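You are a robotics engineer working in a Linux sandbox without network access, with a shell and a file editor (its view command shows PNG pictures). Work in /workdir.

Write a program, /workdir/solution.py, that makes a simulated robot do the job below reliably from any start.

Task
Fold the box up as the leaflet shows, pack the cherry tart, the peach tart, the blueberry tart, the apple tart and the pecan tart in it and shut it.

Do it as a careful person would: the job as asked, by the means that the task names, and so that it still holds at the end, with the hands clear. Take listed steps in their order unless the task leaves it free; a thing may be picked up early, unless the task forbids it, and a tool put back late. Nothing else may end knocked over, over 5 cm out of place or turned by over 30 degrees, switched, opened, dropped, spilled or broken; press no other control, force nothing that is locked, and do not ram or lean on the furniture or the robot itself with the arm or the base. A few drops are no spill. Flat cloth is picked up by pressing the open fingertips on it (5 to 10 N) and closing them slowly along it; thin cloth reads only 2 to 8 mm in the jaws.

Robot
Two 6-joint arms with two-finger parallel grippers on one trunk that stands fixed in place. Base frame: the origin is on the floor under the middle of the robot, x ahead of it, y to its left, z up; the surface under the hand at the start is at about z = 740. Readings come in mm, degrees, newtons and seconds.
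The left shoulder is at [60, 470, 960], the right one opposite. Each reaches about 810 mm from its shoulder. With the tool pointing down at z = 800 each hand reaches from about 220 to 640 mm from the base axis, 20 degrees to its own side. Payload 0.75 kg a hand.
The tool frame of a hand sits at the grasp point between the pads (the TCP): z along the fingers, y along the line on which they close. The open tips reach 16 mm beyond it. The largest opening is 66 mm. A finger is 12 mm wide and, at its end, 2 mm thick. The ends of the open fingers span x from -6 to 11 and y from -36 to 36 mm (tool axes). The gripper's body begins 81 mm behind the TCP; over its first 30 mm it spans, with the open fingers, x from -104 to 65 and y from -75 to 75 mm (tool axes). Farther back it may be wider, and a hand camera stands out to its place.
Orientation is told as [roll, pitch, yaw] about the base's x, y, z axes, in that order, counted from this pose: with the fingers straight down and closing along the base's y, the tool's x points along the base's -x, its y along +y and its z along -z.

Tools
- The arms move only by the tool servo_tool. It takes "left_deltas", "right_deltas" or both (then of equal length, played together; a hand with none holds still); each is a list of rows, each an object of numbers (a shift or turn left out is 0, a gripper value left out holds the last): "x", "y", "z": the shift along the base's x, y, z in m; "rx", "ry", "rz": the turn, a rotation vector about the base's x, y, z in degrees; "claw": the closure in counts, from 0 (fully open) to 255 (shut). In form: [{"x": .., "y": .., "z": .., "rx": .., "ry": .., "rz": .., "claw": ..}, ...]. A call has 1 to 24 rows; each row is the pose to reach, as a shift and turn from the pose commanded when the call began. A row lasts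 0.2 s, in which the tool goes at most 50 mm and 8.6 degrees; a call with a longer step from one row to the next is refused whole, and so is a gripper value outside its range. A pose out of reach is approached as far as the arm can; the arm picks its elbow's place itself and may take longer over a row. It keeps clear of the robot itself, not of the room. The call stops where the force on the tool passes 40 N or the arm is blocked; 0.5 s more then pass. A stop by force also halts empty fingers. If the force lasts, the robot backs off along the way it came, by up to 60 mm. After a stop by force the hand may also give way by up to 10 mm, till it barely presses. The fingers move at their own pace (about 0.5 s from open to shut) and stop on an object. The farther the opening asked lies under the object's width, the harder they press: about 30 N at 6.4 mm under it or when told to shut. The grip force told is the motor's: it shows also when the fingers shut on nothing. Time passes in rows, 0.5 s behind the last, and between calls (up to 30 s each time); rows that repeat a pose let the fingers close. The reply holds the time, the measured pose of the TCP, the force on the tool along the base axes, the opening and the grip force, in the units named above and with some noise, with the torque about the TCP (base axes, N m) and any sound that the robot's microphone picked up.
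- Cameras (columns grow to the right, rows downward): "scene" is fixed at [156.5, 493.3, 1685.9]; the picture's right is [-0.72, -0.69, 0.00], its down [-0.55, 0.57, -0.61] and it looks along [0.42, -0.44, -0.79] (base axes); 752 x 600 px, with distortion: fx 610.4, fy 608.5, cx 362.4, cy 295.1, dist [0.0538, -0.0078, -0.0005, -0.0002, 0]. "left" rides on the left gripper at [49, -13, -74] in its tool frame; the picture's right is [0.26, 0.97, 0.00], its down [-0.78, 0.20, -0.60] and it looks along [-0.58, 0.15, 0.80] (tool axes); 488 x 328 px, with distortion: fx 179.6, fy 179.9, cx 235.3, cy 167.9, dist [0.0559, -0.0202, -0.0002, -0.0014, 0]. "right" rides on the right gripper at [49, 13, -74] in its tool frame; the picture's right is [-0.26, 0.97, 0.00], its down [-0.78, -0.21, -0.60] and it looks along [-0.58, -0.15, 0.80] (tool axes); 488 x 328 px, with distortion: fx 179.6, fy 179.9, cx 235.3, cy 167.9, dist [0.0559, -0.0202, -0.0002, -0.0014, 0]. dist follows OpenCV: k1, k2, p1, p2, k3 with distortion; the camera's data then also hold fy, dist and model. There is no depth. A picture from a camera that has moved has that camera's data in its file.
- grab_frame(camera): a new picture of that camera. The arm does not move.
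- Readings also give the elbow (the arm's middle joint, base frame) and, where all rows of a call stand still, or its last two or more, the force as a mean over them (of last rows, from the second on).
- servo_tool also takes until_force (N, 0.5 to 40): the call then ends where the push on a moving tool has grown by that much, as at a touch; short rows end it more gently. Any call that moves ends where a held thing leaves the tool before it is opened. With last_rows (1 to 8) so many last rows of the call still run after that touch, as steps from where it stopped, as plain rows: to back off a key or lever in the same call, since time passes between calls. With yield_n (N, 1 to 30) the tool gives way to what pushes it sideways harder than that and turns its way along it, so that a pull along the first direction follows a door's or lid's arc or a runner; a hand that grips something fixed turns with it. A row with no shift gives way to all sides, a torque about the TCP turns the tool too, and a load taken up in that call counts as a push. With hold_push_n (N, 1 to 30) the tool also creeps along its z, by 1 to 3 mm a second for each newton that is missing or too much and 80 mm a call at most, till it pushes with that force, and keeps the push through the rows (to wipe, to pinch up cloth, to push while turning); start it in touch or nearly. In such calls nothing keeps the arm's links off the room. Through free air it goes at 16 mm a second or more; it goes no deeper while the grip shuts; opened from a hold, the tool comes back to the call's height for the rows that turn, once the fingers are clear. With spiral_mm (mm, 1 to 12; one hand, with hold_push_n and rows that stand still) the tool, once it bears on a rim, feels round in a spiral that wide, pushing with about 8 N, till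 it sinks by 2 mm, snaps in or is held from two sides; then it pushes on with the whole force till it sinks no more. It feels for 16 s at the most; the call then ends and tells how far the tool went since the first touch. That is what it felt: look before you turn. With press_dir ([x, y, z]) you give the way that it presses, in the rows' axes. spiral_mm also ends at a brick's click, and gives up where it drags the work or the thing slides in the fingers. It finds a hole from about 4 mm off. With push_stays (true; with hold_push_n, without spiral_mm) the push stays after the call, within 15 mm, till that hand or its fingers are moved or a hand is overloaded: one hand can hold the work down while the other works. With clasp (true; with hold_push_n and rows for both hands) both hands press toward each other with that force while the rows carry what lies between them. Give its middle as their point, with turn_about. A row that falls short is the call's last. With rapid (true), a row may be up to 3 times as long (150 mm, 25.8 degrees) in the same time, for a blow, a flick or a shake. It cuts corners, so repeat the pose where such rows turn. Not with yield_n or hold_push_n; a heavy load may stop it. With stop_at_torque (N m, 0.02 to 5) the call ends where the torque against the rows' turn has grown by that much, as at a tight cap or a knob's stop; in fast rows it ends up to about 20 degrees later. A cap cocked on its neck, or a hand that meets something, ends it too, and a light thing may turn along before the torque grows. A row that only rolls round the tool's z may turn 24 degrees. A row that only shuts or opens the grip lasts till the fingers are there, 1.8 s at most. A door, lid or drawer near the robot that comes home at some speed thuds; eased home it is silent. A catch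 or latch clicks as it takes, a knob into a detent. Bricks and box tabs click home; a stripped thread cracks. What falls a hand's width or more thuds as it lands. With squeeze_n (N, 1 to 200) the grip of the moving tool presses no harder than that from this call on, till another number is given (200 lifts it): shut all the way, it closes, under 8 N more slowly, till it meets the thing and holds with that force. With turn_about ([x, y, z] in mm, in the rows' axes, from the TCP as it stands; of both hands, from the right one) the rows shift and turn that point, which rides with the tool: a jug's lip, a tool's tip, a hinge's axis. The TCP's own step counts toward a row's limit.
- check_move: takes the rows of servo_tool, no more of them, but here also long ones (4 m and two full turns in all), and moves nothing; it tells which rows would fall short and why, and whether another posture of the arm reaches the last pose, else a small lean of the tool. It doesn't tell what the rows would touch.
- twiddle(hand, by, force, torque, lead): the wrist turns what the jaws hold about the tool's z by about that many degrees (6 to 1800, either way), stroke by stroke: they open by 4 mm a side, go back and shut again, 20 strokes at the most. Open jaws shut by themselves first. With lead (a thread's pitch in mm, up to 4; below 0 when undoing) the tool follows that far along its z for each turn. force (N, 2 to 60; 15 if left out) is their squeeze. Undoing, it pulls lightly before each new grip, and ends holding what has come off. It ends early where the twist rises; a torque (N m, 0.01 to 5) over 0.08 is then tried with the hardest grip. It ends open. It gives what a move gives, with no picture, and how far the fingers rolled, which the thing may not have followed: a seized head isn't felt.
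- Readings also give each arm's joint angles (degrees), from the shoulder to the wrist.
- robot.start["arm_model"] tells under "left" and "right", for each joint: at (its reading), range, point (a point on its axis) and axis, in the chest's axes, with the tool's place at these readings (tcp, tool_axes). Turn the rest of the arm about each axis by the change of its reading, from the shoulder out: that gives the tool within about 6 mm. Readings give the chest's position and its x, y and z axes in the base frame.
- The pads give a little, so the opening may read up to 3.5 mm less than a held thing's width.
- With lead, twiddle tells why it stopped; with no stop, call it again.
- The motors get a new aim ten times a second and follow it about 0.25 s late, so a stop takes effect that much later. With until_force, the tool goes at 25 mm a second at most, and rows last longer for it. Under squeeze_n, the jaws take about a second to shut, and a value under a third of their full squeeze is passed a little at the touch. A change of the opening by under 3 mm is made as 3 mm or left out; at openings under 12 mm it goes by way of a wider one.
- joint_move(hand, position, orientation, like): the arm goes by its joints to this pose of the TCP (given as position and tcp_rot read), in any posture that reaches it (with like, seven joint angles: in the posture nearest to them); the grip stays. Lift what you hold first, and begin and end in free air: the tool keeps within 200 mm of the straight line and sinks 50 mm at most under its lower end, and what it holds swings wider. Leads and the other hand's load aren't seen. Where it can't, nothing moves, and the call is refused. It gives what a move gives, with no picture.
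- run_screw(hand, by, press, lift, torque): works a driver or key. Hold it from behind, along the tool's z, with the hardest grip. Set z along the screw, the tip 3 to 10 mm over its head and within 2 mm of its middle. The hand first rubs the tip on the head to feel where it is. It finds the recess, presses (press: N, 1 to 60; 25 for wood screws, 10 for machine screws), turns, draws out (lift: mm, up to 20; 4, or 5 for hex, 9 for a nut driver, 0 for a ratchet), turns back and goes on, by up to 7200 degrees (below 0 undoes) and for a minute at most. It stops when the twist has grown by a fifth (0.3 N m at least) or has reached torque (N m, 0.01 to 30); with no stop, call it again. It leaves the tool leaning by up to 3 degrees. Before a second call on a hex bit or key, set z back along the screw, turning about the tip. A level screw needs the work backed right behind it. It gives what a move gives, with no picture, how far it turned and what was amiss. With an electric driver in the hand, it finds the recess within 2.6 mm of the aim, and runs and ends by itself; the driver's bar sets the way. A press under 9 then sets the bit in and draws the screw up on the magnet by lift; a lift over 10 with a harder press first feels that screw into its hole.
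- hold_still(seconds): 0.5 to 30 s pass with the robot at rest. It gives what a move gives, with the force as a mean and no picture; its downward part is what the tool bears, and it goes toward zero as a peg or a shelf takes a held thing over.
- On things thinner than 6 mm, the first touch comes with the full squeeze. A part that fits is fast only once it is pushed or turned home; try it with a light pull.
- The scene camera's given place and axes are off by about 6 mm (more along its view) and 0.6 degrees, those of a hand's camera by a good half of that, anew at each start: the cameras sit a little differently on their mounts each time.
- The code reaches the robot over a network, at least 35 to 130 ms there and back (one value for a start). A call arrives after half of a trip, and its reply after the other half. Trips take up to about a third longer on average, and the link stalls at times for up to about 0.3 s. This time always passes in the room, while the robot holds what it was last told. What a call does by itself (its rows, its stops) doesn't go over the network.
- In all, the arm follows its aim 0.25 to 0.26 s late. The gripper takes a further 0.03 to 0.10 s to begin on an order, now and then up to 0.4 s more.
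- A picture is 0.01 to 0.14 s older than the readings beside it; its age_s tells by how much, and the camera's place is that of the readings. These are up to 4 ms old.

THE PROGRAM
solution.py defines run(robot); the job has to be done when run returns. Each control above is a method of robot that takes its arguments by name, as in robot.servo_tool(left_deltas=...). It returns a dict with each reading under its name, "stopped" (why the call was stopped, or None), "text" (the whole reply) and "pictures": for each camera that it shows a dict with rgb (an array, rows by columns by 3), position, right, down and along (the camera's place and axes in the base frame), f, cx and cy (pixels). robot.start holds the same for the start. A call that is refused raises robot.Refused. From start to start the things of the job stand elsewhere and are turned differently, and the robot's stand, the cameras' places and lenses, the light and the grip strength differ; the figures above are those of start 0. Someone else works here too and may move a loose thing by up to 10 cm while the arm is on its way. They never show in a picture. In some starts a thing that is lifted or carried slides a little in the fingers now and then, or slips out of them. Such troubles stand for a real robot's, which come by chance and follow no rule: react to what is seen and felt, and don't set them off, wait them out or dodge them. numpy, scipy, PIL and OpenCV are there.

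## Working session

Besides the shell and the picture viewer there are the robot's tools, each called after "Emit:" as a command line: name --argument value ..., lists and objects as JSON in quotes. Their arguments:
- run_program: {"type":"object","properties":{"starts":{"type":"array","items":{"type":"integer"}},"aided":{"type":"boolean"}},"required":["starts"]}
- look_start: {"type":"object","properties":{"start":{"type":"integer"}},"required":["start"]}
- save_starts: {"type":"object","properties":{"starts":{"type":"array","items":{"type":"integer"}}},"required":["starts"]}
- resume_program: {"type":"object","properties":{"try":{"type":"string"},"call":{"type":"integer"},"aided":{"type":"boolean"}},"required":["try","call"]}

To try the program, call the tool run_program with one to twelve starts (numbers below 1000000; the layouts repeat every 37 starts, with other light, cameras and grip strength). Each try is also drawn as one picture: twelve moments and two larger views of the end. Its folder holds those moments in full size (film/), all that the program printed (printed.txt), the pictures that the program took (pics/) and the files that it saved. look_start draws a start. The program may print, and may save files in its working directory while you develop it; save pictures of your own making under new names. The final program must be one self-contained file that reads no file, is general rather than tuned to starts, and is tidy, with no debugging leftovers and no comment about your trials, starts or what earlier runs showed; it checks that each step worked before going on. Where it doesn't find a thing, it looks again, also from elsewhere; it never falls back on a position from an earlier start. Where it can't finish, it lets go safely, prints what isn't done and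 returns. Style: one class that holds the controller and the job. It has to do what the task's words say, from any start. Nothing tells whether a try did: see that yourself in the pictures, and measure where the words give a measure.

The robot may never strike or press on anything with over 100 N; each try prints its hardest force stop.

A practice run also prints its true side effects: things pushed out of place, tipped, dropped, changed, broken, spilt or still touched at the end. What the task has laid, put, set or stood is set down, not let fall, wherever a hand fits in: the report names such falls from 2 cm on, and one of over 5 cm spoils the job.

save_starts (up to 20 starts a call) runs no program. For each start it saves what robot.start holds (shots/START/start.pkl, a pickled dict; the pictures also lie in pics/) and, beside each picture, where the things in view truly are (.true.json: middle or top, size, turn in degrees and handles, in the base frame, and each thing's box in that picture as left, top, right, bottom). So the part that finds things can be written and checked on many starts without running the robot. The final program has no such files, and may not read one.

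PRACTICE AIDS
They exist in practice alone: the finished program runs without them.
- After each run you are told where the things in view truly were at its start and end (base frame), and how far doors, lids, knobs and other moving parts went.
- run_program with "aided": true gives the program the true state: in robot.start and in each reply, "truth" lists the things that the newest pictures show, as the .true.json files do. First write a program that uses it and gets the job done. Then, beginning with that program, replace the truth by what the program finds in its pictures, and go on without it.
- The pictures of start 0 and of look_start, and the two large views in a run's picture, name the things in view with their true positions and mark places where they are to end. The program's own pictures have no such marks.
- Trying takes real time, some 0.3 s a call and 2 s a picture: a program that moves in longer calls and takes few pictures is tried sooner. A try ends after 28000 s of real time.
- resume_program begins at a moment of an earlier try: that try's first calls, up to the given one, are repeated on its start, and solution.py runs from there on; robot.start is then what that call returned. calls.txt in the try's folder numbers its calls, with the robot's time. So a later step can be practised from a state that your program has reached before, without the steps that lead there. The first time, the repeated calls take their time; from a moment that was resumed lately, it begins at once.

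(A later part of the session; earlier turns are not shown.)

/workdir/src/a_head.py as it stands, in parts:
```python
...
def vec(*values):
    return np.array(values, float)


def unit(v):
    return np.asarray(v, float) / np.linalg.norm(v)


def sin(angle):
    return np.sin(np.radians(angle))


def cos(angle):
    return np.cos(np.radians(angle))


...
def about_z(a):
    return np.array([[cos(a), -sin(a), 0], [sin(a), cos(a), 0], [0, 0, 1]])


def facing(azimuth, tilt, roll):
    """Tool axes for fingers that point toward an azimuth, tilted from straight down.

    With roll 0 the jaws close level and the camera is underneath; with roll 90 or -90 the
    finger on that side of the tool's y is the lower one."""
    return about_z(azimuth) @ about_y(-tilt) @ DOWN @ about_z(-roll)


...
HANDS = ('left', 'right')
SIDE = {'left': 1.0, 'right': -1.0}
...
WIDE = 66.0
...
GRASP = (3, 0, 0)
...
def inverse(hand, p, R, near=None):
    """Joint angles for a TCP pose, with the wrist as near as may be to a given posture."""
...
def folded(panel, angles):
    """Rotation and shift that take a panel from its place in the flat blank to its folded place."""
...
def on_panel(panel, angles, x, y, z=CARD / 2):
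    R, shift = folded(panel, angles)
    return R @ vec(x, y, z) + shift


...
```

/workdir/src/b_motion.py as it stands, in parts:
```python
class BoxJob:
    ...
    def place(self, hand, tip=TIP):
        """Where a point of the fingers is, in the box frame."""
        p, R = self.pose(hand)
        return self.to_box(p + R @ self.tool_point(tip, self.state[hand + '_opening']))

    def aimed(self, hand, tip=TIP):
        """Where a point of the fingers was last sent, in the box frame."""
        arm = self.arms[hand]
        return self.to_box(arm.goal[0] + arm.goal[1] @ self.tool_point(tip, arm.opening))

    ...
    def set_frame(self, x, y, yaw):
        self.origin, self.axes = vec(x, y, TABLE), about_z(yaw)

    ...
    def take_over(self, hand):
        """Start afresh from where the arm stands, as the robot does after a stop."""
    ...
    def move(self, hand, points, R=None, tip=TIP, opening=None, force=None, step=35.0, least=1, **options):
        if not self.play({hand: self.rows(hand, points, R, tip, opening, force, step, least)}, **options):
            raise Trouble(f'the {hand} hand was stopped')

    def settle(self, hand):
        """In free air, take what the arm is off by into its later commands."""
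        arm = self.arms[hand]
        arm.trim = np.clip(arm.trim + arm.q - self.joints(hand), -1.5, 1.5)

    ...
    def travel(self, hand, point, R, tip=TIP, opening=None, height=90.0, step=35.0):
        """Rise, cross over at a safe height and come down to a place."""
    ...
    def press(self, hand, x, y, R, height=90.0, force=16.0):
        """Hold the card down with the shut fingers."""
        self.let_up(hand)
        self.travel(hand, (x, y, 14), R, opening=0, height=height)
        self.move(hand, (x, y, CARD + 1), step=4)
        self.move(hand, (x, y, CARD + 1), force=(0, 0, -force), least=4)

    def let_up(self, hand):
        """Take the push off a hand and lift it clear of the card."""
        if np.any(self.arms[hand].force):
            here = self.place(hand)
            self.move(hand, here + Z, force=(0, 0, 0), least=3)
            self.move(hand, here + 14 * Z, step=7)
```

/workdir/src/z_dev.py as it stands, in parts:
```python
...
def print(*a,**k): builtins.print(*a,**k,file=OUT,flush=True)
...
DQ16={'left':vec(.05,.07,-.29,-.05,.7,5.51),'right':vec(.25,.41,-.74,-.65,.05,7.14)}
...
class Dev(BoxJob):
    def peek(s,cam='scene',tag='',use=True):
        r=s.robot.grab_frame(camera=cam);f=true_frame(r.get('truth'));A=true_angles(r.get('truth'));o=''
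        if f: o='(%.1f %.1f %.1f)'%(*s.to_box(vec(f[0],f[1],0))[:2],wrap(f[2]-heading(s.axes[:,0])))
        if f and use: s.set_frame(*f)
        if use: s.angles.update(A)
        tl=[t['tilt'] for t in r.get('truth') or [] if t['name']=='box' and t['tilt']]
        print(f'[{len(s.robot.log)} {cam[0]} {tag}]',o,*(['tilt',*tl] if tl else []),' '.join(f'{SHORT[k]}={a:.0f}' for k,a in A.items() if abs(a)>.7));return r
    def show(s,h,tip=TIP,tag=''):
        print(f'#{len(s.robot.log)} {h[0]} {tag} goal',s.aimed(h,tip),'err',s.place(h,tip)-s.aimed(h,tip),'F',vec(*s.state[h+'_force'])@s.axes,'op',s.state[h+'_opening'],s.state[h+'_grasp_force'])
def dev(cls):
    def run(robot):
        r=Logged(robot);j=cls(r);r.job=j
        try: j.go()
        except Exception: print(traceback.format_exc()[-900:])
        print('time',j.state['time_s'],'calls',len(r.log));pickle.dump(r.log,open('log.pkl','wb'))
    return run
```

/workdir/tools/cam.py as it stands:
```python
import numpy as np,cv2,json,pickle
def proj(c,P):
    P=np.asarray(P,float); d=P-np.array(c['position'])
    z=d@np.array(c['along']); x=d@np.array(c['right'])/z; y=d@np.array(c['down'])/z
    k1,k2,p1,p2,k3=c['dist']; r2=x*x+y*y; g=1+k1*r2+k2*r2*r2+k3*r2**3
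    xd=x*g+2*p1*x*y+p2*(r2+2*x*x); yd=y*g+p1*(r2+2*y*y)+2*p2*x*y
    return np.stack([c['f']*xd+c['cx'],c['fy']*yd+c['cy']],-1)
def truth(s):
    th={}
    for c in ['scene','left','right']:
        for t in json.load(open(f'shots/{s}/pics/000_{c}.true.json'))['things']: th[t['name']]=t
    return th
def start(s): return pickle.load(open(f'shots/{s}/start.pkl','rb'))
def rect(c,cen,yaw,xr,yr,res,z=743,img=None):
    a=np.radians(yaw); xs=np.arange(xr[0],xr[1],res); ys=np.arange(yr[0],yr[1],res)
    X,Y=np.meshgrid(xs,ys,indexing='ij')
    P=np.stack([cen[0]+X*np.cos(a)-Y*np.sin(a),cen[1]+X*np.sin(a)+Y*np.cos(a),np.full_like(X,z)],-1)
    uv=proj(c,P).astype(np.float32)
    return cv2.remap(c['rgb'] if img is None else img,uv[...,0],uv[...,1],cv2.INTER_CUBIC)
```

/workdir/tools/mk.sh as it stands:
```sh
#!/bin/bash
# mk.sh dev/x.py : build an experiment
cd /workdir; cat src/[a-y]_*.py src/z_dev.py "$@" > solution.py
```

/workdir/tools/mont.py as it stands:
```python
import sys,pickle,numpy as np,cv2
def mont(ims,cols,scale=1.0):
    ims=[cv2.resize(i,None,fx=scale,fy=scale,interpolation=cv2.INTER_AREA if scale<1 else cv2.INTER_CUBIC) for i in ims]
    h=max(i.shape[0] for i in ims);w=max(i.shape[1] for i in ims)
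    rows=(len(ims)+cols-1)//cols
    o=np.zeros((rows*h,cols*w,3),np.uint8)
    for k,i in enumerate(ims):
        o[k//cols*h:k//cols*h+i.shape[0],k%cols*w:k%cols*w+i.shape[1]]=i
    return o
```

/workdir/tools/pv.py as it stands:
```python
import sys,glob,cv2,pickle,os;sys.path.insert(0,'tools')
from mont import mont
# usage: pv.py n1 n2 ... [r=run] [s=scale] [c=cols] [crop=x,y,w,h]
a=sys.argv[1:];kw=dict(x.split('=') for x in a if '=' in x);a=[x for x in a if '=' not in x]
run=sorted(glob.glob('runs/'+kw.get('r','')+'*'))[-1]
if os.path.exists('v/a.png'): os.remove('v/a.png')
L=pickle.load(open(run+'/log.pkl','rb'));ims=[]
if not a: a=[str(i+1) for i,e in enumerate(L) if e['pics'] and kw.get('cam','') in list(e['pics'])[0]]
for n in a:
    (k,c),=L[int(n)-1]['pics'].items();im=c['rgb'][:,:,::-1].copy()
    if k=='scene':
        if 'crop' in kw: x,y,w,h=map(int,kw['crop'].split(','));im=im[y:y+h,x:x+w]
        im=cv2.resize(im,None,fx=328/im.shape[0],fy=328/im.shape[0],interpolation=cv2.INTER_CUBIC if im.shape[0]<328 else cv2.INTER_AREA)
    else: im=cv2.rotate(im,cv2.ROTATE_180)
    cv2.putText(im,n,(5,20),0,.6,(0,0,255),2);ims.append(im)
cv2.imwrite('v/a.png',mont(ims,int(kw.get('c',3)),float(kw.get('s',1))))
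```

View /workdir/v/a.png

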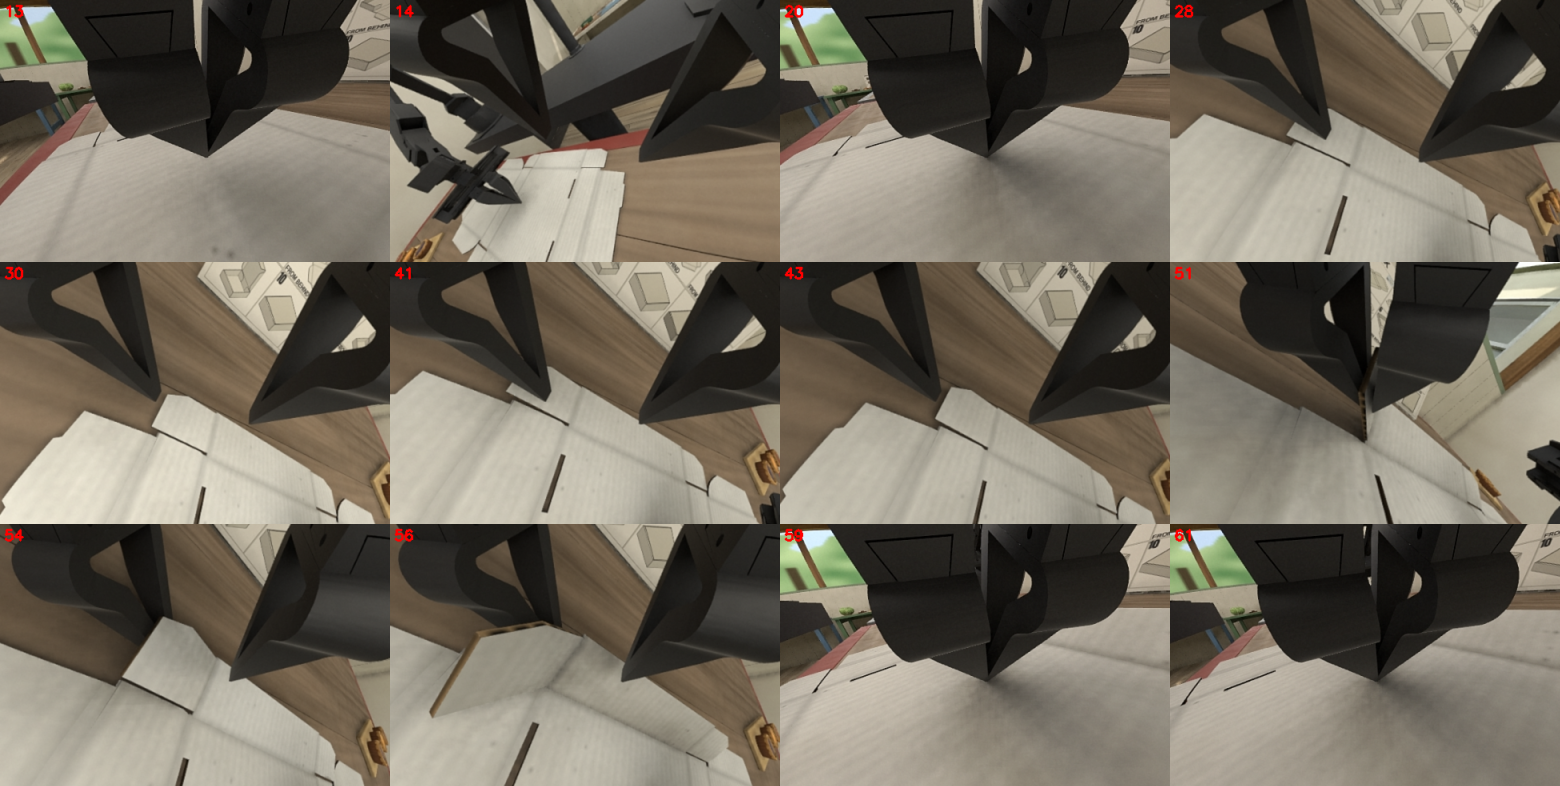

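```bash
cd /workdir
cat > dev/f2.py <<'E'
def square_to(normal,near):
    y=unit(normal)*np.sign(normal@near[:,1]);z=unit(near[:,2]-(near[:,2]@y)*y);return np.array([np.cross(y,z),y,z]).T
class E(Dev):
    def slip_under(s,hand,edge,length,roll,panel,az=90,rise=23,tilt=30):
        inward=about_z(az)@X;R=facing(az,tilt,roll);tip=(3,np.sign(roll),16);low=2*sin(tilt)
        E=vec(*edge,low)
        for attempt in range(5):
            s.travel(hand,E-4*inward+8*Z,R,tip,WIDE,height=20 if attempt else 90);s.settle(hand)
            s.move(hand,E-4*inward-2.5*Z,tip=tip,step=3);z=s.place(hand,tip)[2]-low;G=E+z*Z
            s.move(hand,G-1.5*Z,tip=tip,force=3*inward,step=1);s.show(hand,tip,'push z%.1f'%z)
            s.move(hand,[G+Z]+[G+length*(sin(a)*Z+(1-cos(a))*inward) for a in np.linspace(rise/6,rise,6)],tip=tip,step=1.1);s.show(hand,tip,'lift')
            s.move(hand,s.aimed(hand,tip)-12*inward,tip=tip,force=(0,0,0),step=5);s.peek(hand,'set')
            s.move(hand,E-6*inward+6*Z,tip=tip,step=8);s.move(hand,G-6*inward-.5*Z,tip=tip,step=3)
            s.move(hand,G+7*inward,tip=tip,force=1*inward,step=2.5);s.show(hand,tip,'in')
            if (s.place(hand,tip)-E)@inward>4: break
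            s.move(hand,E-8*inward+3*Z,tip=tip,force=(0,0,0))
        s.move(hand,G+12*inward+Z,tip=tip,force=(0,0,0),least=2)
        return tip
    def fold_side(s,k):
        F,B=s.front,s.back;side=('side',k);ear=('front ear',k)
        s.press(B,20*k,30,facing(-90-15,32,0),height=70);s.peek(B)
        tip=s.slip_under(F,(113*k,-152.2),58.7,90*k,ear)
        R=facing(90,30,90*k)
        def grip(a): return on_panel(ear,{side:a,ear:60},118*k,-133),square_to(folded(ear,{side:a,ear:60})[0][:,2],R)
        s.move(F,[on_panel(ear,{ear:a},118*k,-130,0) for a in (15,30,45)],tip=tip,step=6)
        s.move(F,*grip(0),GRASP,opening=0,step=5);s.show(F,GRASP,'pinch')
        P,Q=zip(*[grip(a) for a in range(5,86,5)]);s.move(F,P,np.array(Q),GRASP,step=5);s.show(F,GRASP,'rolled');s.peek(F)
        s.move(F,P[-1],tip=GRASP,opening=30,least=3);s.move(F,P[-1]+vec(15*k,-10,55),tip=GRASP,step=12);s.peek(F,'released')
        R=facing(90,35,90*k)
        s.travel(F,(150*k,-45,14),R,opening=0,height=70)
        s.move(F,[(x*k,-45,z) for x,z in ((135,16),(118,25),(95,32),(72,28),(60,16))],step=6);s.show(F);s.peek(B)
        s.move(F,(58*k,-45,6),step=2,least=3);s.show(F);s.peek(B)
        s.move(F,(58*k,-45,6),force=(0,0,-8),least=3);s.show(F);s.peek(B)
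        s.move(F,(58*k,-45,12),force=(0,0,0),least=3)
        s.move(F,[(62*k,-45,30),(80*k,-45,62),(90*k,-45,80)],step=10);s.peek(B,'released')
    def go(s):
        for h in HANDS: s.arms[h].bias=DQ16[h];s.take_over(h)
        s.front,s.back='left','right';s.set_frame(349.5,18.5,176.2)
        s.travel('left',(0,-250,150),facing(90,35,-90));s.travel('right',(0,120,150),facing(-105,32,0))
        s.press('right',0,30,facing(-105,32,0));s.move('right',(-55,30,4),step=8,force=(-5,0,-16));s.let_up('right');s.set_frame(400,15,176);s.peek('right');s.peek('left')
        for k in (-1,1): s.fold_side(k)
        s.let_up('right');s.travel('left',(0,-250,150),facing(90,35,-90));s.travel('right',(0,120,150),facing(-105,32,0))
        s.peek('scene')
run=dev(E)
E
tools/mk.sh dev/f2.py && python3 tools/dry.py 16
```

```text
calls 20 time 28
^^^^^^^^^^^^^^^^^^
  File "solution.py", line 352, in travel
    self.swing(hand, vec(*point[:2], max(height, point[2])), R, tip, opening)
    ~~~~~~~~~~^^^^^^^^^^^^^^^^^^^^^^^^^^^^^^^^^^^^^^^^^^^^^^^^^^^^^^^^^^^^^^^
  File "solution.py", line 335, in swing
    if not self.play({hand: rows}):
           ~~~~~~~~~^^^^^^^^^^^^^^
  File "solution.py", line 281, in play
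    asked = {hand: self.command(hand, own[min(i, len(own) - 1)]) for hand, own in rows.items()}
                   ~~~~~~~~~~~~^^^^^^^^^^^^^^^^^^^^^^^^^^^^^^^^^
  File "solution.py", line 244, in command
    raise Trouble(f'the {hand} hand cannot reach its place')
Trouble: the left hand cannot reach its place

time 28.4 calls 20
```

```bash
cd /workdir && sed -i "s/raise Trouble(f'the {hand} hand cannot reach its place')/raise Trouble(f'the {hand} hand cannot reach its place', asked)/" solution.py && python3 tools/dry.py 16 | tail -3; cat /tmp/dry/out.txt | head -12
```

```text
time 28.4 calls 20

[13 r ]  
[14 l ]  
[20 r ]  
p_under
    s.travel(hand,E-4*inward+8*Z,R,tip,WIDE,height=20 if attempt else 90);s.settle(hand)
    ~~~~~~~~^^^^^^^^^^^^^^^^^^^^^^^^^^^^^^^^^^^^^^^^^^^^^^^^^^^^^^^^^^^^^
  File "solution.py", line 352, in travel
    self.swing(hand, vec(*point[:2], max(height, point[2])), R, tip, opening)
    ~~~~~~~~~~^^^^^^^^^^^^^^^^^^^^^^^^^^^^^^^^^^^^^^^^^^^^^^^^^^^^^^^^^^^^^^^
  File "solution.py", line 335, in swing
    if not self.play({hand: rows}):
           ~~~~~~~~~^^^^^^^^^^^^^^
```

```bash
cd /workdir && tail -4 /tmp/dry/out.txt; cat > /tmp/t.py <<'E'
exec(open('/workdir/src/a_head.py').read())
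np.set_printoptions(precision=0,suppress=True)
for x in (290,400,513):
  for roll in (-90,0,90):
    for tilt in (0,30,55):
        R=about_z(176)@facing(90,tilt,roll);print(x,roll,tilt,inverse('left',vec(x,160,760),R),end=' | ')
    print()
E
python3 /tmp/t.py
```

```text
    raise Trouble(f'the {hand} hand cannot reach its place', asked)
Trouble: ('the left hand cannot reach its place', array([  26.2,   40.5,   71. ,   32.6,   59.4, -178.5]))

time 28.4 calls 20
290 -90 0 [  53.   29.  112.   -0.   39. -131.] | 290 -90 30 [ 42.  26. 128.  75.  24. 148.] | 290 -90 55 [ 31.  36. 133. 109.  50. 103.] | 
290 0 0 [ 53.  29. 112.  -0.  39. -41.] | 290 0 30 [  42.   26.  128.   75.   24. -122.] | 290 0 55 [  31.   36.  133.  109.   50. -167.] | 
290 90 0 [ 53.  29. 112.  -0.  39.  49.] | 290 90 30 [ 42.  26. 128.  75.  24. -32.] | 290 90 55 [ 31.  36. 133. 109.  50. -77.] | 
400 -90 0 [  42.   39.   92.   -0.   49. -142.] | 400 -90 30 [ 31.  35. 107.  52.  34. 164.] | 400 -90 55 [ 23.  42. 111.  88.  51. 123.] | 
400 0 0 [ 42.  39.  92.  -0.  49. -52.] | 400 0 30 [  31.   35.  107.   52.   34. -106.] | 400 0 55 [  23.   42.  111.   88.   51. -147.] | 
400 90 0 [42. 39. 92. -0. 49. 38.] | 400 90 30 [ 31.  35. 107.  52.  34. -16.] | 400 90 55 [ 23.  42. 111.  88.  51. -57.] | 
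513 -90 0 [  34.   54.   61.   -0.   65. -150.] | 513 -90 30 [ 25.  49.  78.  38.  49. 176.] | 513 -90 55 [ 18.  54.  82.  72.  57. 144.] | 
513 0 0 [ 34.  54.  61.  -0.  65. -60.] | 513 0 30 [ 25.  49.  78.  38.  49. -94.] | 513 0 55 [  18.   54.   82.   72.   57. -126.] | 
513 90 0 [34. 54. 61. -0. 65. 30.] | 513 90 30 [25. 49. 78. 38. 49. -4.] | 513 90 55 [ 18.  54.  82.  72.  57. -36.] | 
```

```bash
cd /workdir && sed -i 's/90\*k/90*SIDE[F]/g; s/facing(90,35,-90)/facing(90,35,90)/g; s/(90\*SIDE\[F\],-45,80)/(90*k,-45,80)/' dev/f2.py && tools/mk.sh dev/f2.py && python3 tools/dry.py 16
```

```text
calls 95 time 133
```

Emit:
run_program --starts '[16]' --aided true

```text
start 16: the program ran to its end; ended at 78 s after 51 calls; force stops 0; side effects: tart box is still touched; picture: runs/020_start16/film.png
truly, at the start (base frame, mm): box middle [349.0, 18.0, 741.0], turned 176.0 degrees; cherry tart middle [596.0, -591.0, 760.0], turned 21.0 degrees; box inside top [349.0, 17.0, 743.0], turned 176.0 degrees; peach tart middle [568.0, -506.0, 760.0], turned 61.0 degrees; blueberry tart middle [531.0, -424.0, 760.0], turned 101.0 degrees; apple tart middle [508.0, 412.0, 760.0], turned 141.0 degrees; pecan tart middle [471.0, 499.0, 760.0], turned -179.0 degrees; box front wall middle [357.0, 139.0, 741.0], turned to -0.0 degrees (shut 90.0, open 0.0); box wall top middle [359.0, 166.0, 741.0], turned to -0.0 degrees (shut 90.0, open 0.0); box inner wall middle [361.0, 193.0, 741.0], turned to 0.0 degrees (shut 90.0, open 0.0); box right front ear middle [242.0, 149.0, 741.0], turned to -0.0 degrees (shut 90.0, open 0.0); box right side middle [233.0, 26.0, 741.0], turned to 0.0 degrees (shut 90.0, open 0.0); box left front ear middle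 [472.0, 133.0, 741.0], turned to -0.0 degrees (shut 90.0, open 0.0); box left side middle [464.0, 10.0, 741.0], turned to 0.0 degrees (shut 90.0, open 0.0); box back wall middle [340.0, -102.0, 741.0], turned to -0.0 degrees (shut 90.0, open 0.0); box lid flap middle [325.0, -328.0, 741.0], turned to 0.0 degrees (shut 90.0, open 0.0)
truly, at the end (base frame, mm): box middle [410.0, 1.0, 741.0], turned 177.0 degrees; cherry tart middle [596.0, -591.0, 760.0], turned 21.0 degrees; box inside top [410.0, -1.0, 743.0], turned 177.0 degrees; peach tart middle [568.0, -506.0, 760.0], turned 61.0 degrees; blueberry tart middle [531.0, -424.0, 760.0], turned 101.0 degrees; apple tart middle [508.0, 412.0, 760.0], turned 141.0 degrees; pecan tart middle [471.0, 499.0, 760.0], turned -179.0 degrees; box back wall middle [405.0, -120.0, 741.0], turned to 0.0 degrees (shut 90.0, open 0.0); box left front ear middle [528.0, 112.0, 763.0], turned to 37.1 degrees (shut 90.0, open 0.0); box left side middle [526.0, -5.0, 746.0], turned to 11.0 degrees (shut 90.0, open 0.0); box left back ear middle [520.0, -125.0, 746.0], turned to 0.1 degrees (shut 90.0, open 0.0); box right side middle [295.0, 6.0, 742.0], turned to 0.1 degrees (shut 90.0, open 0.0); box front wall middle [416.0, 121.0, 742.0], turned to 0.0 degrees (shut 90.0, open 0.0); box right back ear middle [289.0, -114.0, 742.0], turned to 0.1 degrees (shut 90.0, open 0.0); box wall top middle [418.0, 149.0, 742.0], turned to -0.0 degrees (shut 90.0, open 0.0); box lid middle [399.0, -235.0, 741.0], turned to -0.0 degrees (shut 90.0, open 0.0)
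truly, parts that move: box front wall turns from 90 (shut) to 0 (open) degrees: -0 at the start, -0 to -0 on the way, 0 at the end; box wall top turns from 90 (shut) to 0 (open) degrees: -0 at the start, -0 to -0 on the way, -0 at the end; box inner wall turns from 90 (shut) to 0 (open) degrees: 0 at the start, 0 to 0 on the way, -0 at the end; box right front ear turns from 90 (shut) to 0 (open) degrees: -0 at the start, -0 to -0 on the way, 0 at the end; box right side turns from 90 (shut) to 0 (open) degrees: 0 at the start, 0 to 0.1 on the way, 0.1 at the end; box left front ear turns from 90 (shut) to 0 (open) degrees: -0 at the start, -0 to 76.5 on the way, 37.1 at the end; box left side turns from 90 (shut) to 0 (open) degrees: 0 at the start, -0.1 to 29.9 on the way, 11 at the end; box back wall turns from 90 (shut) to 0 (open) degrees: -0 at the start, -0 to -0 on the way, 0 at the end
```

```bash
cd /workdir && cat $(ls -d runs/*|tail -1)/out.txt
```

```text
[12 r ] (-20.6 16.4 -2.7) 
[13 l ] (0.0 0.0 0.0) 
[19 r ] (-0.5 -1.1 0.2) 
#23 l push z0.8 goal [-113.  -152.2    0.3] err [-1.4 -0.1  1.3] F [  9.2 -12.5   7. ] op 66.0 0.0
#25 l lift goal [-113.  -147.5   24.7] err [ 8.6 20.8  2.1] F [-4.3  0.8 -3.1] op 66.0 0.0
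[27 l set] (-0.1 1.2 -0.5) FE-=2
#30 l in goal [-113.  -145.2    1.8] err [-2.5 -5.6 -0.1] F [ 13.1 -10.7   5. ] op 66.0 0.0
#35 l push z1.1 goal [-113.  -152.2    0.6] err [5.9 9.4 0.8] F [ 3.  -7.6  1.8] op 66.0 0.1
#37 l lift goal [-113.  -147.5   25.1] err [11.9 19.  -2. ] F [-2.  -0.4 -3.5] op 66.0 0.1
[39 l set] (-0.0 0.2 -0.1) FE-=17
#42 l in goal [-113.  -145.2    2.1] err [ 5.3  5.4 -0.3] F [ 7.6 -3.6  3.2] op 66.0 0.1
#45 l pinch goal [-118.  -113.2   35.7] err [-0.6 -2.8  5. ] F [ 2.1 -4.1 12.2] op 2.0 21.8
#46 l rolled goal [ -59.7 -113.2   30.9] err [-15.3  -0.5  23.8] F [-17.3   7.3   3.8] op 8.6 21.5
[47 l ] (9.6 -2.6 4.3) S-=30 FE-=76
[50 l released] (0.4 0.0 0.2) S-=11 FE-=37
~~^^^
  File "solution.py", line 450, in fold_side
    s.travel(F,(150*k,-45,14),R,opening=0,height=70)
    ~~~~~~~~^^^^^^^^^^^^^^^^^^^^^^^^^^^^^^^^^^^^^^^^
  File "solution.py", line 354, in travel
    self.move(hand, point, tip=tip, step=step)
    ~~~~~~~~~^^^^^^^^^^^^^^^^^^^^^^^^^^^^^^^^^
  File "solution.py", line 314, in move
    if not self.play({hand: self.rows(hand, points, R, tip, opening, force, step, least)}, **options):
           ~~~~~~~~~^^^^^^^^^^^^^^^^^^^^^^^^^^^^^^^^^^^^^^^^^^^^^^^^^^^^^^^^^^^^^^^^^^^^^^^^^^^^^^^^^
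  File "solution.py", line 281, in play
    asked = {hand: self.command(hand, own[min(i, len(own) - 1)]) for hand, own in rows.items()}
                   ~~~~~~~~~~~~^^^^^^^^^^^^^^^^^^^^^^^^^^^^^^^^^
  File "solution.py", line 244, in command
    raise Trouble(f'the {hand} hand cannot reach its place')
<run_path>.Trouble: the left hand cannot reach its place

time 78.2 calls 51
```

```bash
cd /workdir
python3 - <<'E'
import json,numpy as np
for n in range(37):
    T={}
    import glob
    for f in glob.glob(f'shots/{n}/pics/*.true.json'):
        d=json.load(open(f))
        for t in d if isinstance(d,list) else d['things']: T[t['name']]=t
    b=T.get('box')
    print(n,*( (int(b['centre'][0]),int(b['centre'][1]),int(b['yaw'])%360) if b else '?'),'|',' '.join('%d,%d'%tuple(T[k+' tart']['centre'][:2]) if k+' tart' in T else '?' for k in ('cherry','peach','blueberry','apple','pecan')))
E
cat tools/top.py
```

```text
0 431 75 180 | 523,-367 610,-392 698,-408 523,419 617,415
1 390 73 147 | 405,-430 465,-362 518,-289 466,507 553,473
2 409 4 151 | 425,-386 514,-371 601,-348 510,373 604,370
3 401 148 143 | 445,-520 447,-430 440,-340 683,447 598,407
4 361 -12 350 | 308,-324 397,-311 484,-289 308,472 359,551
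5 420 98 184 | 381,-425 460,-383 535,-332 389,559 295,564
6 375 143 205 | 623,-452 547,-403 468,-361 392,498 485,513
7 464 -21 185 | 274,-467 350,-516 430,-558 498,374 471,284
8 432 175 172 | 541,-274 451,-287 364,-308 578,480 487,459
9 414 -105 15 | 547,-506 614,-445 674,-378 378,399 471,414
10 392 -23 148 | 326,-444 326,-534 336,-624 399,405 350,324
11 415 126 176 | 499,-315 447,-388 403,-467 424,452 503,504
12 364 -73 170 | 444,-499 533,-487 621,-467 441,477 371,414
13 397 -151 148 | 539,-484 477,-551 423,-622 453,340 364,309
14 428 88 176 | 621,-509 621,-419 612,-329 390,517 347,434
15 430 179 178 | 499,-377 418,-337 333,-306 433,583 393,498
16 349 18 176 | 596,-591 568,-506 531,-424 508,412 471,499
17 464 57 188 | 587,-413 506,-453 430,-501 487,356 467,448
18 474 28 159 | 329,-426 416,-401 500,-369 546,442 627,491
19 454 65 182 | 517,-561 480,-479 434,-401 501,457 495,551
20 437 105 150 | 517,-355 529,-444 549,-532 552,497 483,434
21 476 32 183 | 409,-465 361,-541 321,-622 395,391 328,324
22 361 40 198 | 360,-645 334,-558 300,-475 409,318 315,320
23 323 91 199 | 565,-297 524,-378 492,-462 572,489 479,501
24 405 46 185 | 446,-450 516,-506 592,-556 485,422 534,502
25 412 113 144 | 633,-362 562,-417 496,-479 451,450 527,505
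26 389 61 186 | 336,-574 417,-535 494,-488 534,333 626,350
27 376 97 153 | 307,-379 395,-399 484,-410 439,479 355,436
28 450 56 178 | 619,-432 529,-426 439,-429 552,434 468,476
29 393 125 176 | 396,-375 425,-460 462,-542 537,389 619,342
30 389 -100 0 | 343,-477 432,-493 522,-500 404,372 314,345
31 408 91 152 | 437,-537 474,-454 503,-369 486,376 541,453
32 330 70 159 | 516,-312 605,-298 692,-275 424,415 335,444
33 365 39 203 | 373,-398 461,-420 550,-434 439,451 516,505
34 474 -2 163 | 321,-443 410,-462 499,-472 501,378 540,292
35 478 -16 171 | 398,-526 488,-536 578,-536 331,299 418,336
36 450 120 171 | ? ? 407,-398 503,494 488,401
import sys;sys.path.insert(0,'tools')
from cam import *;from mont import mont
ims=[]
for s in map(int,sys.argv[1:]):
    c=start(s)['pictures']['scene'];im=rect(c,(0,0),0,(50,850),(-700,700),4.4,740)[::-1,::-1,::-1].copy()
    for x in (200,400,600,800): cv2.line(im,(0,int((850-x)/4.4)),(5,int((850-x)/4.4)),(0,0,255))
    for y in range(-600,601,200): cv2.line(im,(int((700-y)/4.4),0),(int((700-y)/4.4),6),(0,0,255))
    cv2.putText(im,str(s),(8,20),0,.5,(0,255,255),1);ims.append(im)
cv2.imwrite('v/a.png',mont(ims,5,1))
```

```bash
cd /workdir && cat > dev/steps.py <<'E'
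def square_to(normal,near):
    y=unit(normal)*np.sign(normal@near[:,1]);z=unit(near[:,2]-(near[:,2]@y)*y);return np.array([np.cross(y,z),y,z]).T
class S(Dev):
    def boot(s):
        for h in HANDS: s.arms[h].bias=DQ16[h];s.take_over(h)
        s.front,s.back='left','right';s.set_frame(400,15,176);s.peek('scene');s.peek('left');s.peek('right')
    def park(s):
        for h in HANDS: s.let_up(h)
        s.travel(s.front,(0,-230,150),facing(90,25,90));s.travel(s.back,(0,200,150),facing(-90,25,-90));s.peek('scene');s.peek('left');s.peek('right')
    def slip_under(s,hand,edge,length,az,rise,tilt=30):
        inward=about_z(az)@X;R=facing(az,tilt,90*SIDE[hand]);tip=(3,SIDE[hand],16);low=2*sin(tilt)
        E=vec(*edge,low)
        for attempt in range(7):
            s.travel(hand,E-5*inward+8*Z,R,tip,WIDE,height=9 if attempt else 90);s.settle(hand)
            s.move(hand,E-5*inward-2.5*Z,tip=tip,step=3);G=E+(s.place(hand,tip)[2]-low)*Z
            s.move(hand,G-1.5*Z+inward,tip=tip,force=3*inward,step=1);s.show(hand,tip,'push z%.1f'%(G[2]-low))
            if (s.place(hand,tip)-E)@inward>5: break
            s.move(hand,[G+Z]+[G+length*(sin(a)*Z+(1-cos(a))*inward) for a in np.linspace(rise/6,rise,6)],tip=tip,step=1.1);s.show(hand,tip,'lift')
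            s.move(hand,s.aimed(hand,tip)-14*inward,tip=tip,force=(0,0,0),step=5);s.peek(hand,'set')
        s.move(hand,G+12*inward+Z,tip=tip,force=(0,0,0),least=3)
        return tip
    def fold_side(s,k):
        F,B=s.front,s.back;side=('side',k);ear=('front ear',k)
        s.press(B,20*k,20,facing(-90-15,32,0),height=70);s.peek(B)
        tip=s.slip_under(F,(113*k,-152.2),58.7,90,23)
        R=facing(90,30,90*SIDE[F])
        def grip(a): return on_panel(ear,{side:a,ear:60},118*k,-135),folded(side,{side:a})[0]@R
        s.move(F,[on_panel(ear,{ear:a},118*k,-130,0) for a in (15,30,45)],tip=tip,step=6)
        s.move(F,*grip(0),GRASP,opening=0,step=5);s.show(F,GRASP,'pinch')
        P,Q=zip(*[grip(a) for a in range(5,46,5)]);s.move(F,P,np.array(Q),GRASP,step=5);s.show(F,GRASP,'rolled');s.peek(F)
        s.move(F,P[-1],tip=GRASP,opening=40,least=3);s.move(F,P[-1]-50*Q[-1][:,2]+10*Z,tip=GRASP,step=12);s.peek(F,'released')
        R=facing(90,35,90*SIDE[F]);y=-65
        s.travel(F,(151*k,y,5),R,opening=0,height=70)
        s.move(F,[(x*k,y,z) for x,z in ((140,5),(134,14),(118,25),(95,32),(72,28),(60,16))],step=4);s.show(F);s.peek(B)
        s.move(F,(58*k,y,6),step=2,least=3);s.show(F);s.peek(B)
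        s.move(F,(58*k,y,6),force=(0,0,-8),least=3);s.show(F);s.peek(B)
        s.move(F,(58*k,y,12),force=(0,0,0),least=3)
        s.move(F,[(62*k,y,30),(80*k,y,62),(90*k,y,80)],step=10);s.peek(B,'released')
E
cat > dev/f3.py <<'E'
class E(S):
    def go(s):
        s.boot()
        s.travel('left',(0,-250,150),facing(90,35,90));s.travel('right',(0,120,150),facing(-105,32,0))
        s.press('right',0,30,facing(-105,32,0));s.move('right',(-50,30,4),step=8,force=(-2.5,0,-16));s.let_up('right');s.set_frame(400,15,176);s.peek('right');s.peek('left')
        for k in (-1,1): s.fold_side(k)
        s.park()
run=dev(E)
E
tools/mk.sh dev/steps.py dev/f3.py && python3 tools/dry.py 16
```

```text
65 {'zl': 4} fold_side : P,Q=zip(*[grip(a) for a in range(5,46,5)]);s.move(F,P,np.array(Q),GRASP,step=5);s.show(F,G
calls 90 time 119
```

Emit:
run_program --starts '[16]' --aided true

```text
start 16: the program ran to its end; ended at 132 s after 87 calls; force stops 1, the hardest at 41 N; side effects: tart box is still touched; picture: runs/021_start16/film.png
truly, at the start (base frame, mm): box middle [349.0, 18.0, 741.0], turned 176.0 degrees; cherry tart middle [596.0, -591.0, 760.0], turned 21.0 degrees; box inside top [349.0, 17.0, 743.0], turned 176.0 degrees; peach tart middle [568.0, -506.0, 760.0], turned 61.0 degrees; blueberry tart middle [531.0, -424.0, 760.0], turned 101.0 degrees; apple tart middle [508.0, 412.0, 760.0], turned 141.0 degrees; pecan tart middle [471.0, 499.0, 760.0], turned -179.0 degrees; box front wall middle [357.0, 139.0, 741.0], turned to -0.0 degrees (shut 90.0, open 0.0); box wall top middle [359.0, 166.0, 741.0], turned to -0.0 degrees (shut 90.0, open 0.0); box inner wall middle [361.0, 193.0, 741.0], turned to 0.0 degrees (shut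 90.0, open 0.0); box right front ear middle [242.0, 149.0, 741.0], turned to -0.0 degrees (shut 90.0, open 0.0); box right side middle [233.0, 26.0, 741.0], turned to 0.0 degrees (shut 90.0, open 0.0); box left front ear middle [472.0, 133.0, 741.0], turned to -0.0 degrees (shut 90.0, open 0.0); box left side middle [464.0, 10.0, 741.0], turned to 0.0 degrees (shut 90.0, open 0.0); box back wall middle [340.0, -102.0, 741.0], turned to -0.0 degrees (shut 90.0, open 0.0); box lid flap middle [325.0, -328.0, 741.0], turned to 0.0 degrees (shut 90.0, open 0.0)
truly, at the end (base frame, mm): box middle [384.0, 12.0, 741.0], turned 178.0 degrees; cherry tart middle [596.0, -591.0, 760.0], turned 21.0 degrees; box inside top [384.0, 10.0, 743.0], turned 178.0 degrees; peach tart middle [568.0, -506.0, 760.0], turned 61.0 degrees; blueberry tart middle [531.0, -424.0, 760.0], turned 101.0 degrees; apple tart middle [508.0, 412.0, 760.0], turned 141.0 degrees; pecan tart middle [471.0, 499.0, 760.0], turned -179.0 degrees; box right front ear middle [273.0, 138.0, 742.0], turned to 0.0 degrees (shut 90.0, open 0.0); box right side middle [269.0, 16.0, 742.0], turned to 0.1 degrees (shut 90.0, open 0.0); box back wall middle [379.0, -109.0, 742.0], turned to -0.0 degrees (shut 90.0, open 0.0); box wall top middle [390.0, 160.0, 742.0], turned to 0.7 degrees (shut 90.0, open 0.0); box front wall middle [389.0, 132.0, 742.0], turned to 0.8 degrees (shut 90.0, open 0.0); box inner wall middle [391.0, 187.0, 743.0], turned to 0.2 degrees (shut 90.0, open 0.0); box left side middle [488.0, 8.0, 762.0], turned to 59.6 degrees (shut 90.0, open 0.0); box right back ear middle [264.0, -104.0, 742.0], turned to 1.3 degrees (shut 90.0, open 0.0); box left back ear middle [483.0, -112.0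, 762.0], turned to -0.0 degrees (shut 90.0, open 0.0)
truly, parts that move: box front wall turns from 90 (shut) to 0 (open) degrees: -0 at the start, -8.5 to 0.9 on the way, 0.8 at the end; box wall top turns from 90 (shut) to 0 (open) degrees: -0 at the start, -0 to 6.7 on the way, 0.7 at the end; box inner wall turns from 90 (shut) to 0 (open) degrees: 0 at the start, 0 to 0.2 on the way, 0.2 at the end; box right front ear turns from 90 (shut) to 0 (open) degrees: -0 at the start, -0 to -0 on the way, 0 at the end; box right side turns from 90 (shut) to 0 (open) degrees: 0 at the start, 0 to 0.1 on the way, 0.1 at the end; box left front ear turns from 90 (shut) to 0 (open) degrees: -0 at the start, -0 to 59.8 on the way, 27.4 at the end; box left side turns from 90 (shut) to 0 (open) degrees: 0 at the start, 0 to 108.1 on the way, 59.6 at the end; box back wall turns from 90 (shut) to 0 (open) degrees: -0 at the start, -0 to 1.7 on the way, -0 at the end
```

```bash
cd /workdir && cat $(ls -d runs/*|tail -1)/out.txt
```

```text
[1 s ] (51.5 0.2 0.0) 
[2 l ] (0.0 0.0 0.0) 
[3 r ] (0.0 0.0 0.0) 
[15 r ] (5.2 5.4 -1.6) 
[16 l ] (0.0 0.0 0.0) 
[22 r ] (-0.3 -1.0 -0.0) 
#26 l push z0.8 goal [-113.  -151.2    0.3] err [-2.4 -1.1  1.5] F [  0.3 -11.1   9.3] op 66.0 0.0
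#28 l lift goal [-113.  -147.5   24.7] err [ 7.3 18.4  1.1] F [-0.  -0.9 -3.9] op 66.0 0.1
[30 l set] (0.5 1.1 0.0) 
#33 l push z0.7 goal [-113.  -151.2    0.2] err [-0.6 -1.   1.5] F [  6.7 -13.1   5.9] op 66.0 0.5
#35 l lift goal [-113.  -147.5   24.7] err [ 9.3 17.7  0.4] F [ 0.3 -0.2 -3.7] op 66.0 0.0
[37 l set] (0.2 0.2 -0.3) 
#40 l push z0.6 goal [-113.  -151.2    0.1] err [-0.1 -1.4  1.6] F [  7.3 -13.6   6. ] op 66.0 0.1
#42 l lift goal [-113.  -147.5   24.5] err [-0.4  3.4  6.1] F [-0.2 -7.7  0. ] op 66.0 0.1
[44 l set] (-0.3 0.8 -0.3) FE-=9
#47 l push z0.6 goal [-113.  -151.2    0.1] err [-0.4  1.3  1.2] F [  3.4 -11.2  10.6] op 66.0 0.0
#49 l lift goal [-113.  -147.5   24.6] err [ 9.2 16.5 -1.9] F [ 0.1 -0.8 -4.2] op 66.0 0.1
[51 l set] (0.0 -0.2 -0.1) FE-=16
#54 l push z0.7 goal [-113.  -151.2    0.2] err [5.2 8.2 1.3] F [ 3.7 -7.5  7.6] op 66.0 0.1
#57 l pinch goal [-118.  -114.2   37.4] err [ 1.1 -0.3  0.3] F [ 1.  -0.6  7.2] op 2.0 22.6
#58 l rolled goal [ -84.8 -114.2   45.7] err [-0.5 -1.5 -1. ] F [-4.9  3.6 -4.2] op 2.1 21.8
[59 l ] (0.1 -0.6 0.0) S-=41 FE-=60
[62 l released] (0.0 -0.2 0.1) S-=17 FE-=30
#66 l  goal [-60. -65.  16.] err [-27.4  -4.3  31.2] F [-20.6   3.6   5.7] op 0.0 15.8
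[67 r ] (4.9 -0.7 2.5) front=-1 top=1 S-=95 FE-=30
#68 l  goal [-58. -65.   6.] err [-32.8  -0.6  41.7] F [-20.5   5.8  10. ] op 0.0 15.5
[69 r ] (0.4 -0.6 0.1) tilt 1 front=-4 top=3 back=1 S-=101 FE-=29
#70 l  goal [-58. -65.   6.] err [-30.4  -0.8  40.2] F [-17.6   3.3  17. ] op 0.0 15.9
[71 r ] (0.8 0.1 0.0) tilt 1 front=-6 top=5 back=1 S-=105 FE-=29
[74 r released] (2.8 -0.6 1.5) front=1 S-=60 FE-=27
[82 r ] (1.0 1.0 0.0) front=1 S-=60 FE-=27
   !87 stopped in row 2 (left hand): the force on the tool passed its limit at 41 N (the readings are from 
Traceback (most recent call last):
  File "solution.py", line 417, in run
    try: j.go()
         ~~~~^^
  File "solution.py", line 464, in go
    for k in (-1,1): s.fold_side(k)
                     ~~~~~~~~~~~^^^
  File "solution.py", line 445, in fold_side
    tip=s.slip_under(F,(113*k,-152.2),58.7,90,23)
  File "solution.py", line 436, in slip_under
    s.move(hand,G-1.5*Z+inward,tip=tip,force=3*inward,step=1);s.show(hand,tip,'push z%.1f'%(G[2]-low))
    ~~~~~~^^^^^^^^^^^^^^^^^^^^^^^^^^^^^^^^^^^^^^^^^^^^^^^^^^^
  File "solution.py", line 315, in move
    raise Trouble(f'the {hand} hand was stopped')
<run_path>.Trouble: the left hand was stopped

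time 132.2 calls 87
```

```bash
cd /workdir
cat dev/e8.py; cat runs/018*/out.txt | head -50; python3 tools/pv.py 62 67 69 74 c=4 s=0.8
```

```text
def hold(b,h,H,R=None,F=16):
    p=b.where(h)
    if p[2]<10: b.go(h,(p[0],p[1],6),F=(0,0,0),n=3,quiet=True);b.go(h,(p[0],p[1],20),quiet=True)
    b.go(h,(*H,20),R,op=0,quiet=True);b.go(h,(*H,4),step=5,quiet=True);b.go(h,(*H,4),F=(0,0,-F),n=4,quiet=True)
def ang(b,h,name):
    r=b.rec('pic',b.r.grab_frame(camera=h));refit(b,r)
    return {t['name']:t.get('now') for t in r['truth']}.get(name,-99)
def trial(b,h,E,n,al,L,Fn,name,step):
    n=V(*n,0);Z=V(0,0,1);R=tool(-n*sd(al)-Z*cd(al),n);R,_=best(b,h,(*E,0),R,tipy(33));P,z0=low(R,33*np.sign(R[:,1]@n));E=V(*E,z0)
    b.go(h,E+4*n+14*Z,R,P,quiet=True,op=66);b.go(h,E+4*n-1.5*Z,pt=P,step=3,quiet=True);zt=(b.where(h,P)-E)[2]
    b.go(h,E-.5*Z,pt=P,F=-Fn*n,step=1,quiet=True);e=b.where(h,P)-E;o='(%.1f %.1f)'%(-e@n,e[2]-zt)
    b.go(h,E+1*Z,pt=P,step=.3,quiet=True)
    for t in (5,9,13,17):
        b.go(h,E+L*sd(t)*Z-L*(1-cd(t))*n,pt=P,step=step,quiet=True);e=b.where(h,P)-E;a=ang(b,h,name)
        o+=' | in %.1f z %.1f card %.1f F %.0f'%(-e@n,e[2]-zt,L*sd(a),V(*b.last[h+'_force'])@(b.Q@n))
        if a<2: break
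    b.go(h,E+8*n+20*Z,pt=P,F=(0,0,0),quiet=True,step=5);a=ang(b,h,name);o+=' set %.1f'%a
    if a>.6:
        b.go(h,[E-20*n+20*Z,E-20*n+2*Z],pt=P,quiet=True,step=8);b.go(h,E-20*n+22*Z,pt=P,quiet=True,step=8);o+=' flattened %.1f'%ang(b,h,name)
    print(al,Fn,step,o)
@wrap
def run(b):
    b.setbox(349.5,18.5,176.2)
    b.sync('left',b.W((-112,-165,80),tool((0,sd(40),-cd(40)),(0,-1,0)),tipy(33)))
    b.sync('right',b.W((0,-15,120),tool((-.2,-.55,-.8),(1,0,0))))
    hold(b,'right',(-40,0))
    for al,Fn,st in ((36,4,1),(36,2,1),(20,4,1),(20,2,1),(50,4,1),(50,2,1),(36,6,1),(28,3,.5),(28,3,4),(12,3,1)):
        trial(b,'left',(-112,-152.2),(0,-1),al,58.7,Fn,'box left front ear',st)
36 4 1 (0.1 0.1) | in 0.4 z 1.1 card 1.6 F 10 set 0.5
36 2 1 (-1.2 0.2) | in -0.8 z 2.8 card 2.4 F 5 | in -0.1 z 6.5 card 6.7 F 6 | in 0.9 z 11.9 card 11.3 F 6 | in 1.2 z 15.6 card 14.8 F 7 set 0.1
20 4 1 (-0.4 -0.1) | in 0.2 z 0.7 card 1.0 F 11 set -0.0
20 2 1 (-1.2 -0.9) | in -1.1 z 0.6 card 1.9 F 5 set 0.8 flattened -0.0
50 4 1 (-1.1 -0.7) | in -0.5 z 1.0 card 1.2 F 12 set 0.6
50 2 1 (-0.9 -0.1) | in -1.1 z 1.3 card 1.1 F 5 set 1.0 flattened 0.2
36 6 1 (-0.3 -1.0) | in -0.0 z 2.2 card 2.8 F 17 | in -0.2 z 6.6 card 7.4 F 18 | in 1.2 z 13.1 card 14.1 F 17 | in 2.8 z 18.9 card 19.5 F 19 set 3.6 flattened 3.1
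28 3 0.5 (0.2 -1.3) | in 1.2 z 0.4 card 5.5 F 8 | in 11.5 z 5.3 card 21.6 F 3 | in 14.6 z 10.2 card 26.7 F 1 | in 16.0 z 13.2 card 29.7 F -0 set 12.8 flattened 7.7
28 3 4 (11.2 1.6) | in 14.4 z 4.7 card 23.0 F -2 | in 15.5 z 8.3 card 26.3 F -1 | in 16.5 z 13.0 card 29.0 F -2 | in 16.7 z 15.3 card 30.5 F 1 set 13.0 flattened 9.0
12 3 1 (1.5 -1.0) | in 2.2 z 1.7 card 11.9 F 6 | in 3.1 z 6.2 card 16.1 F 7 | in 5.4 z 12.0 card 22.3 F 7 | in 13.4 z 16.1 card 32.8 F 2 set 14.1 flattened 8.0
```

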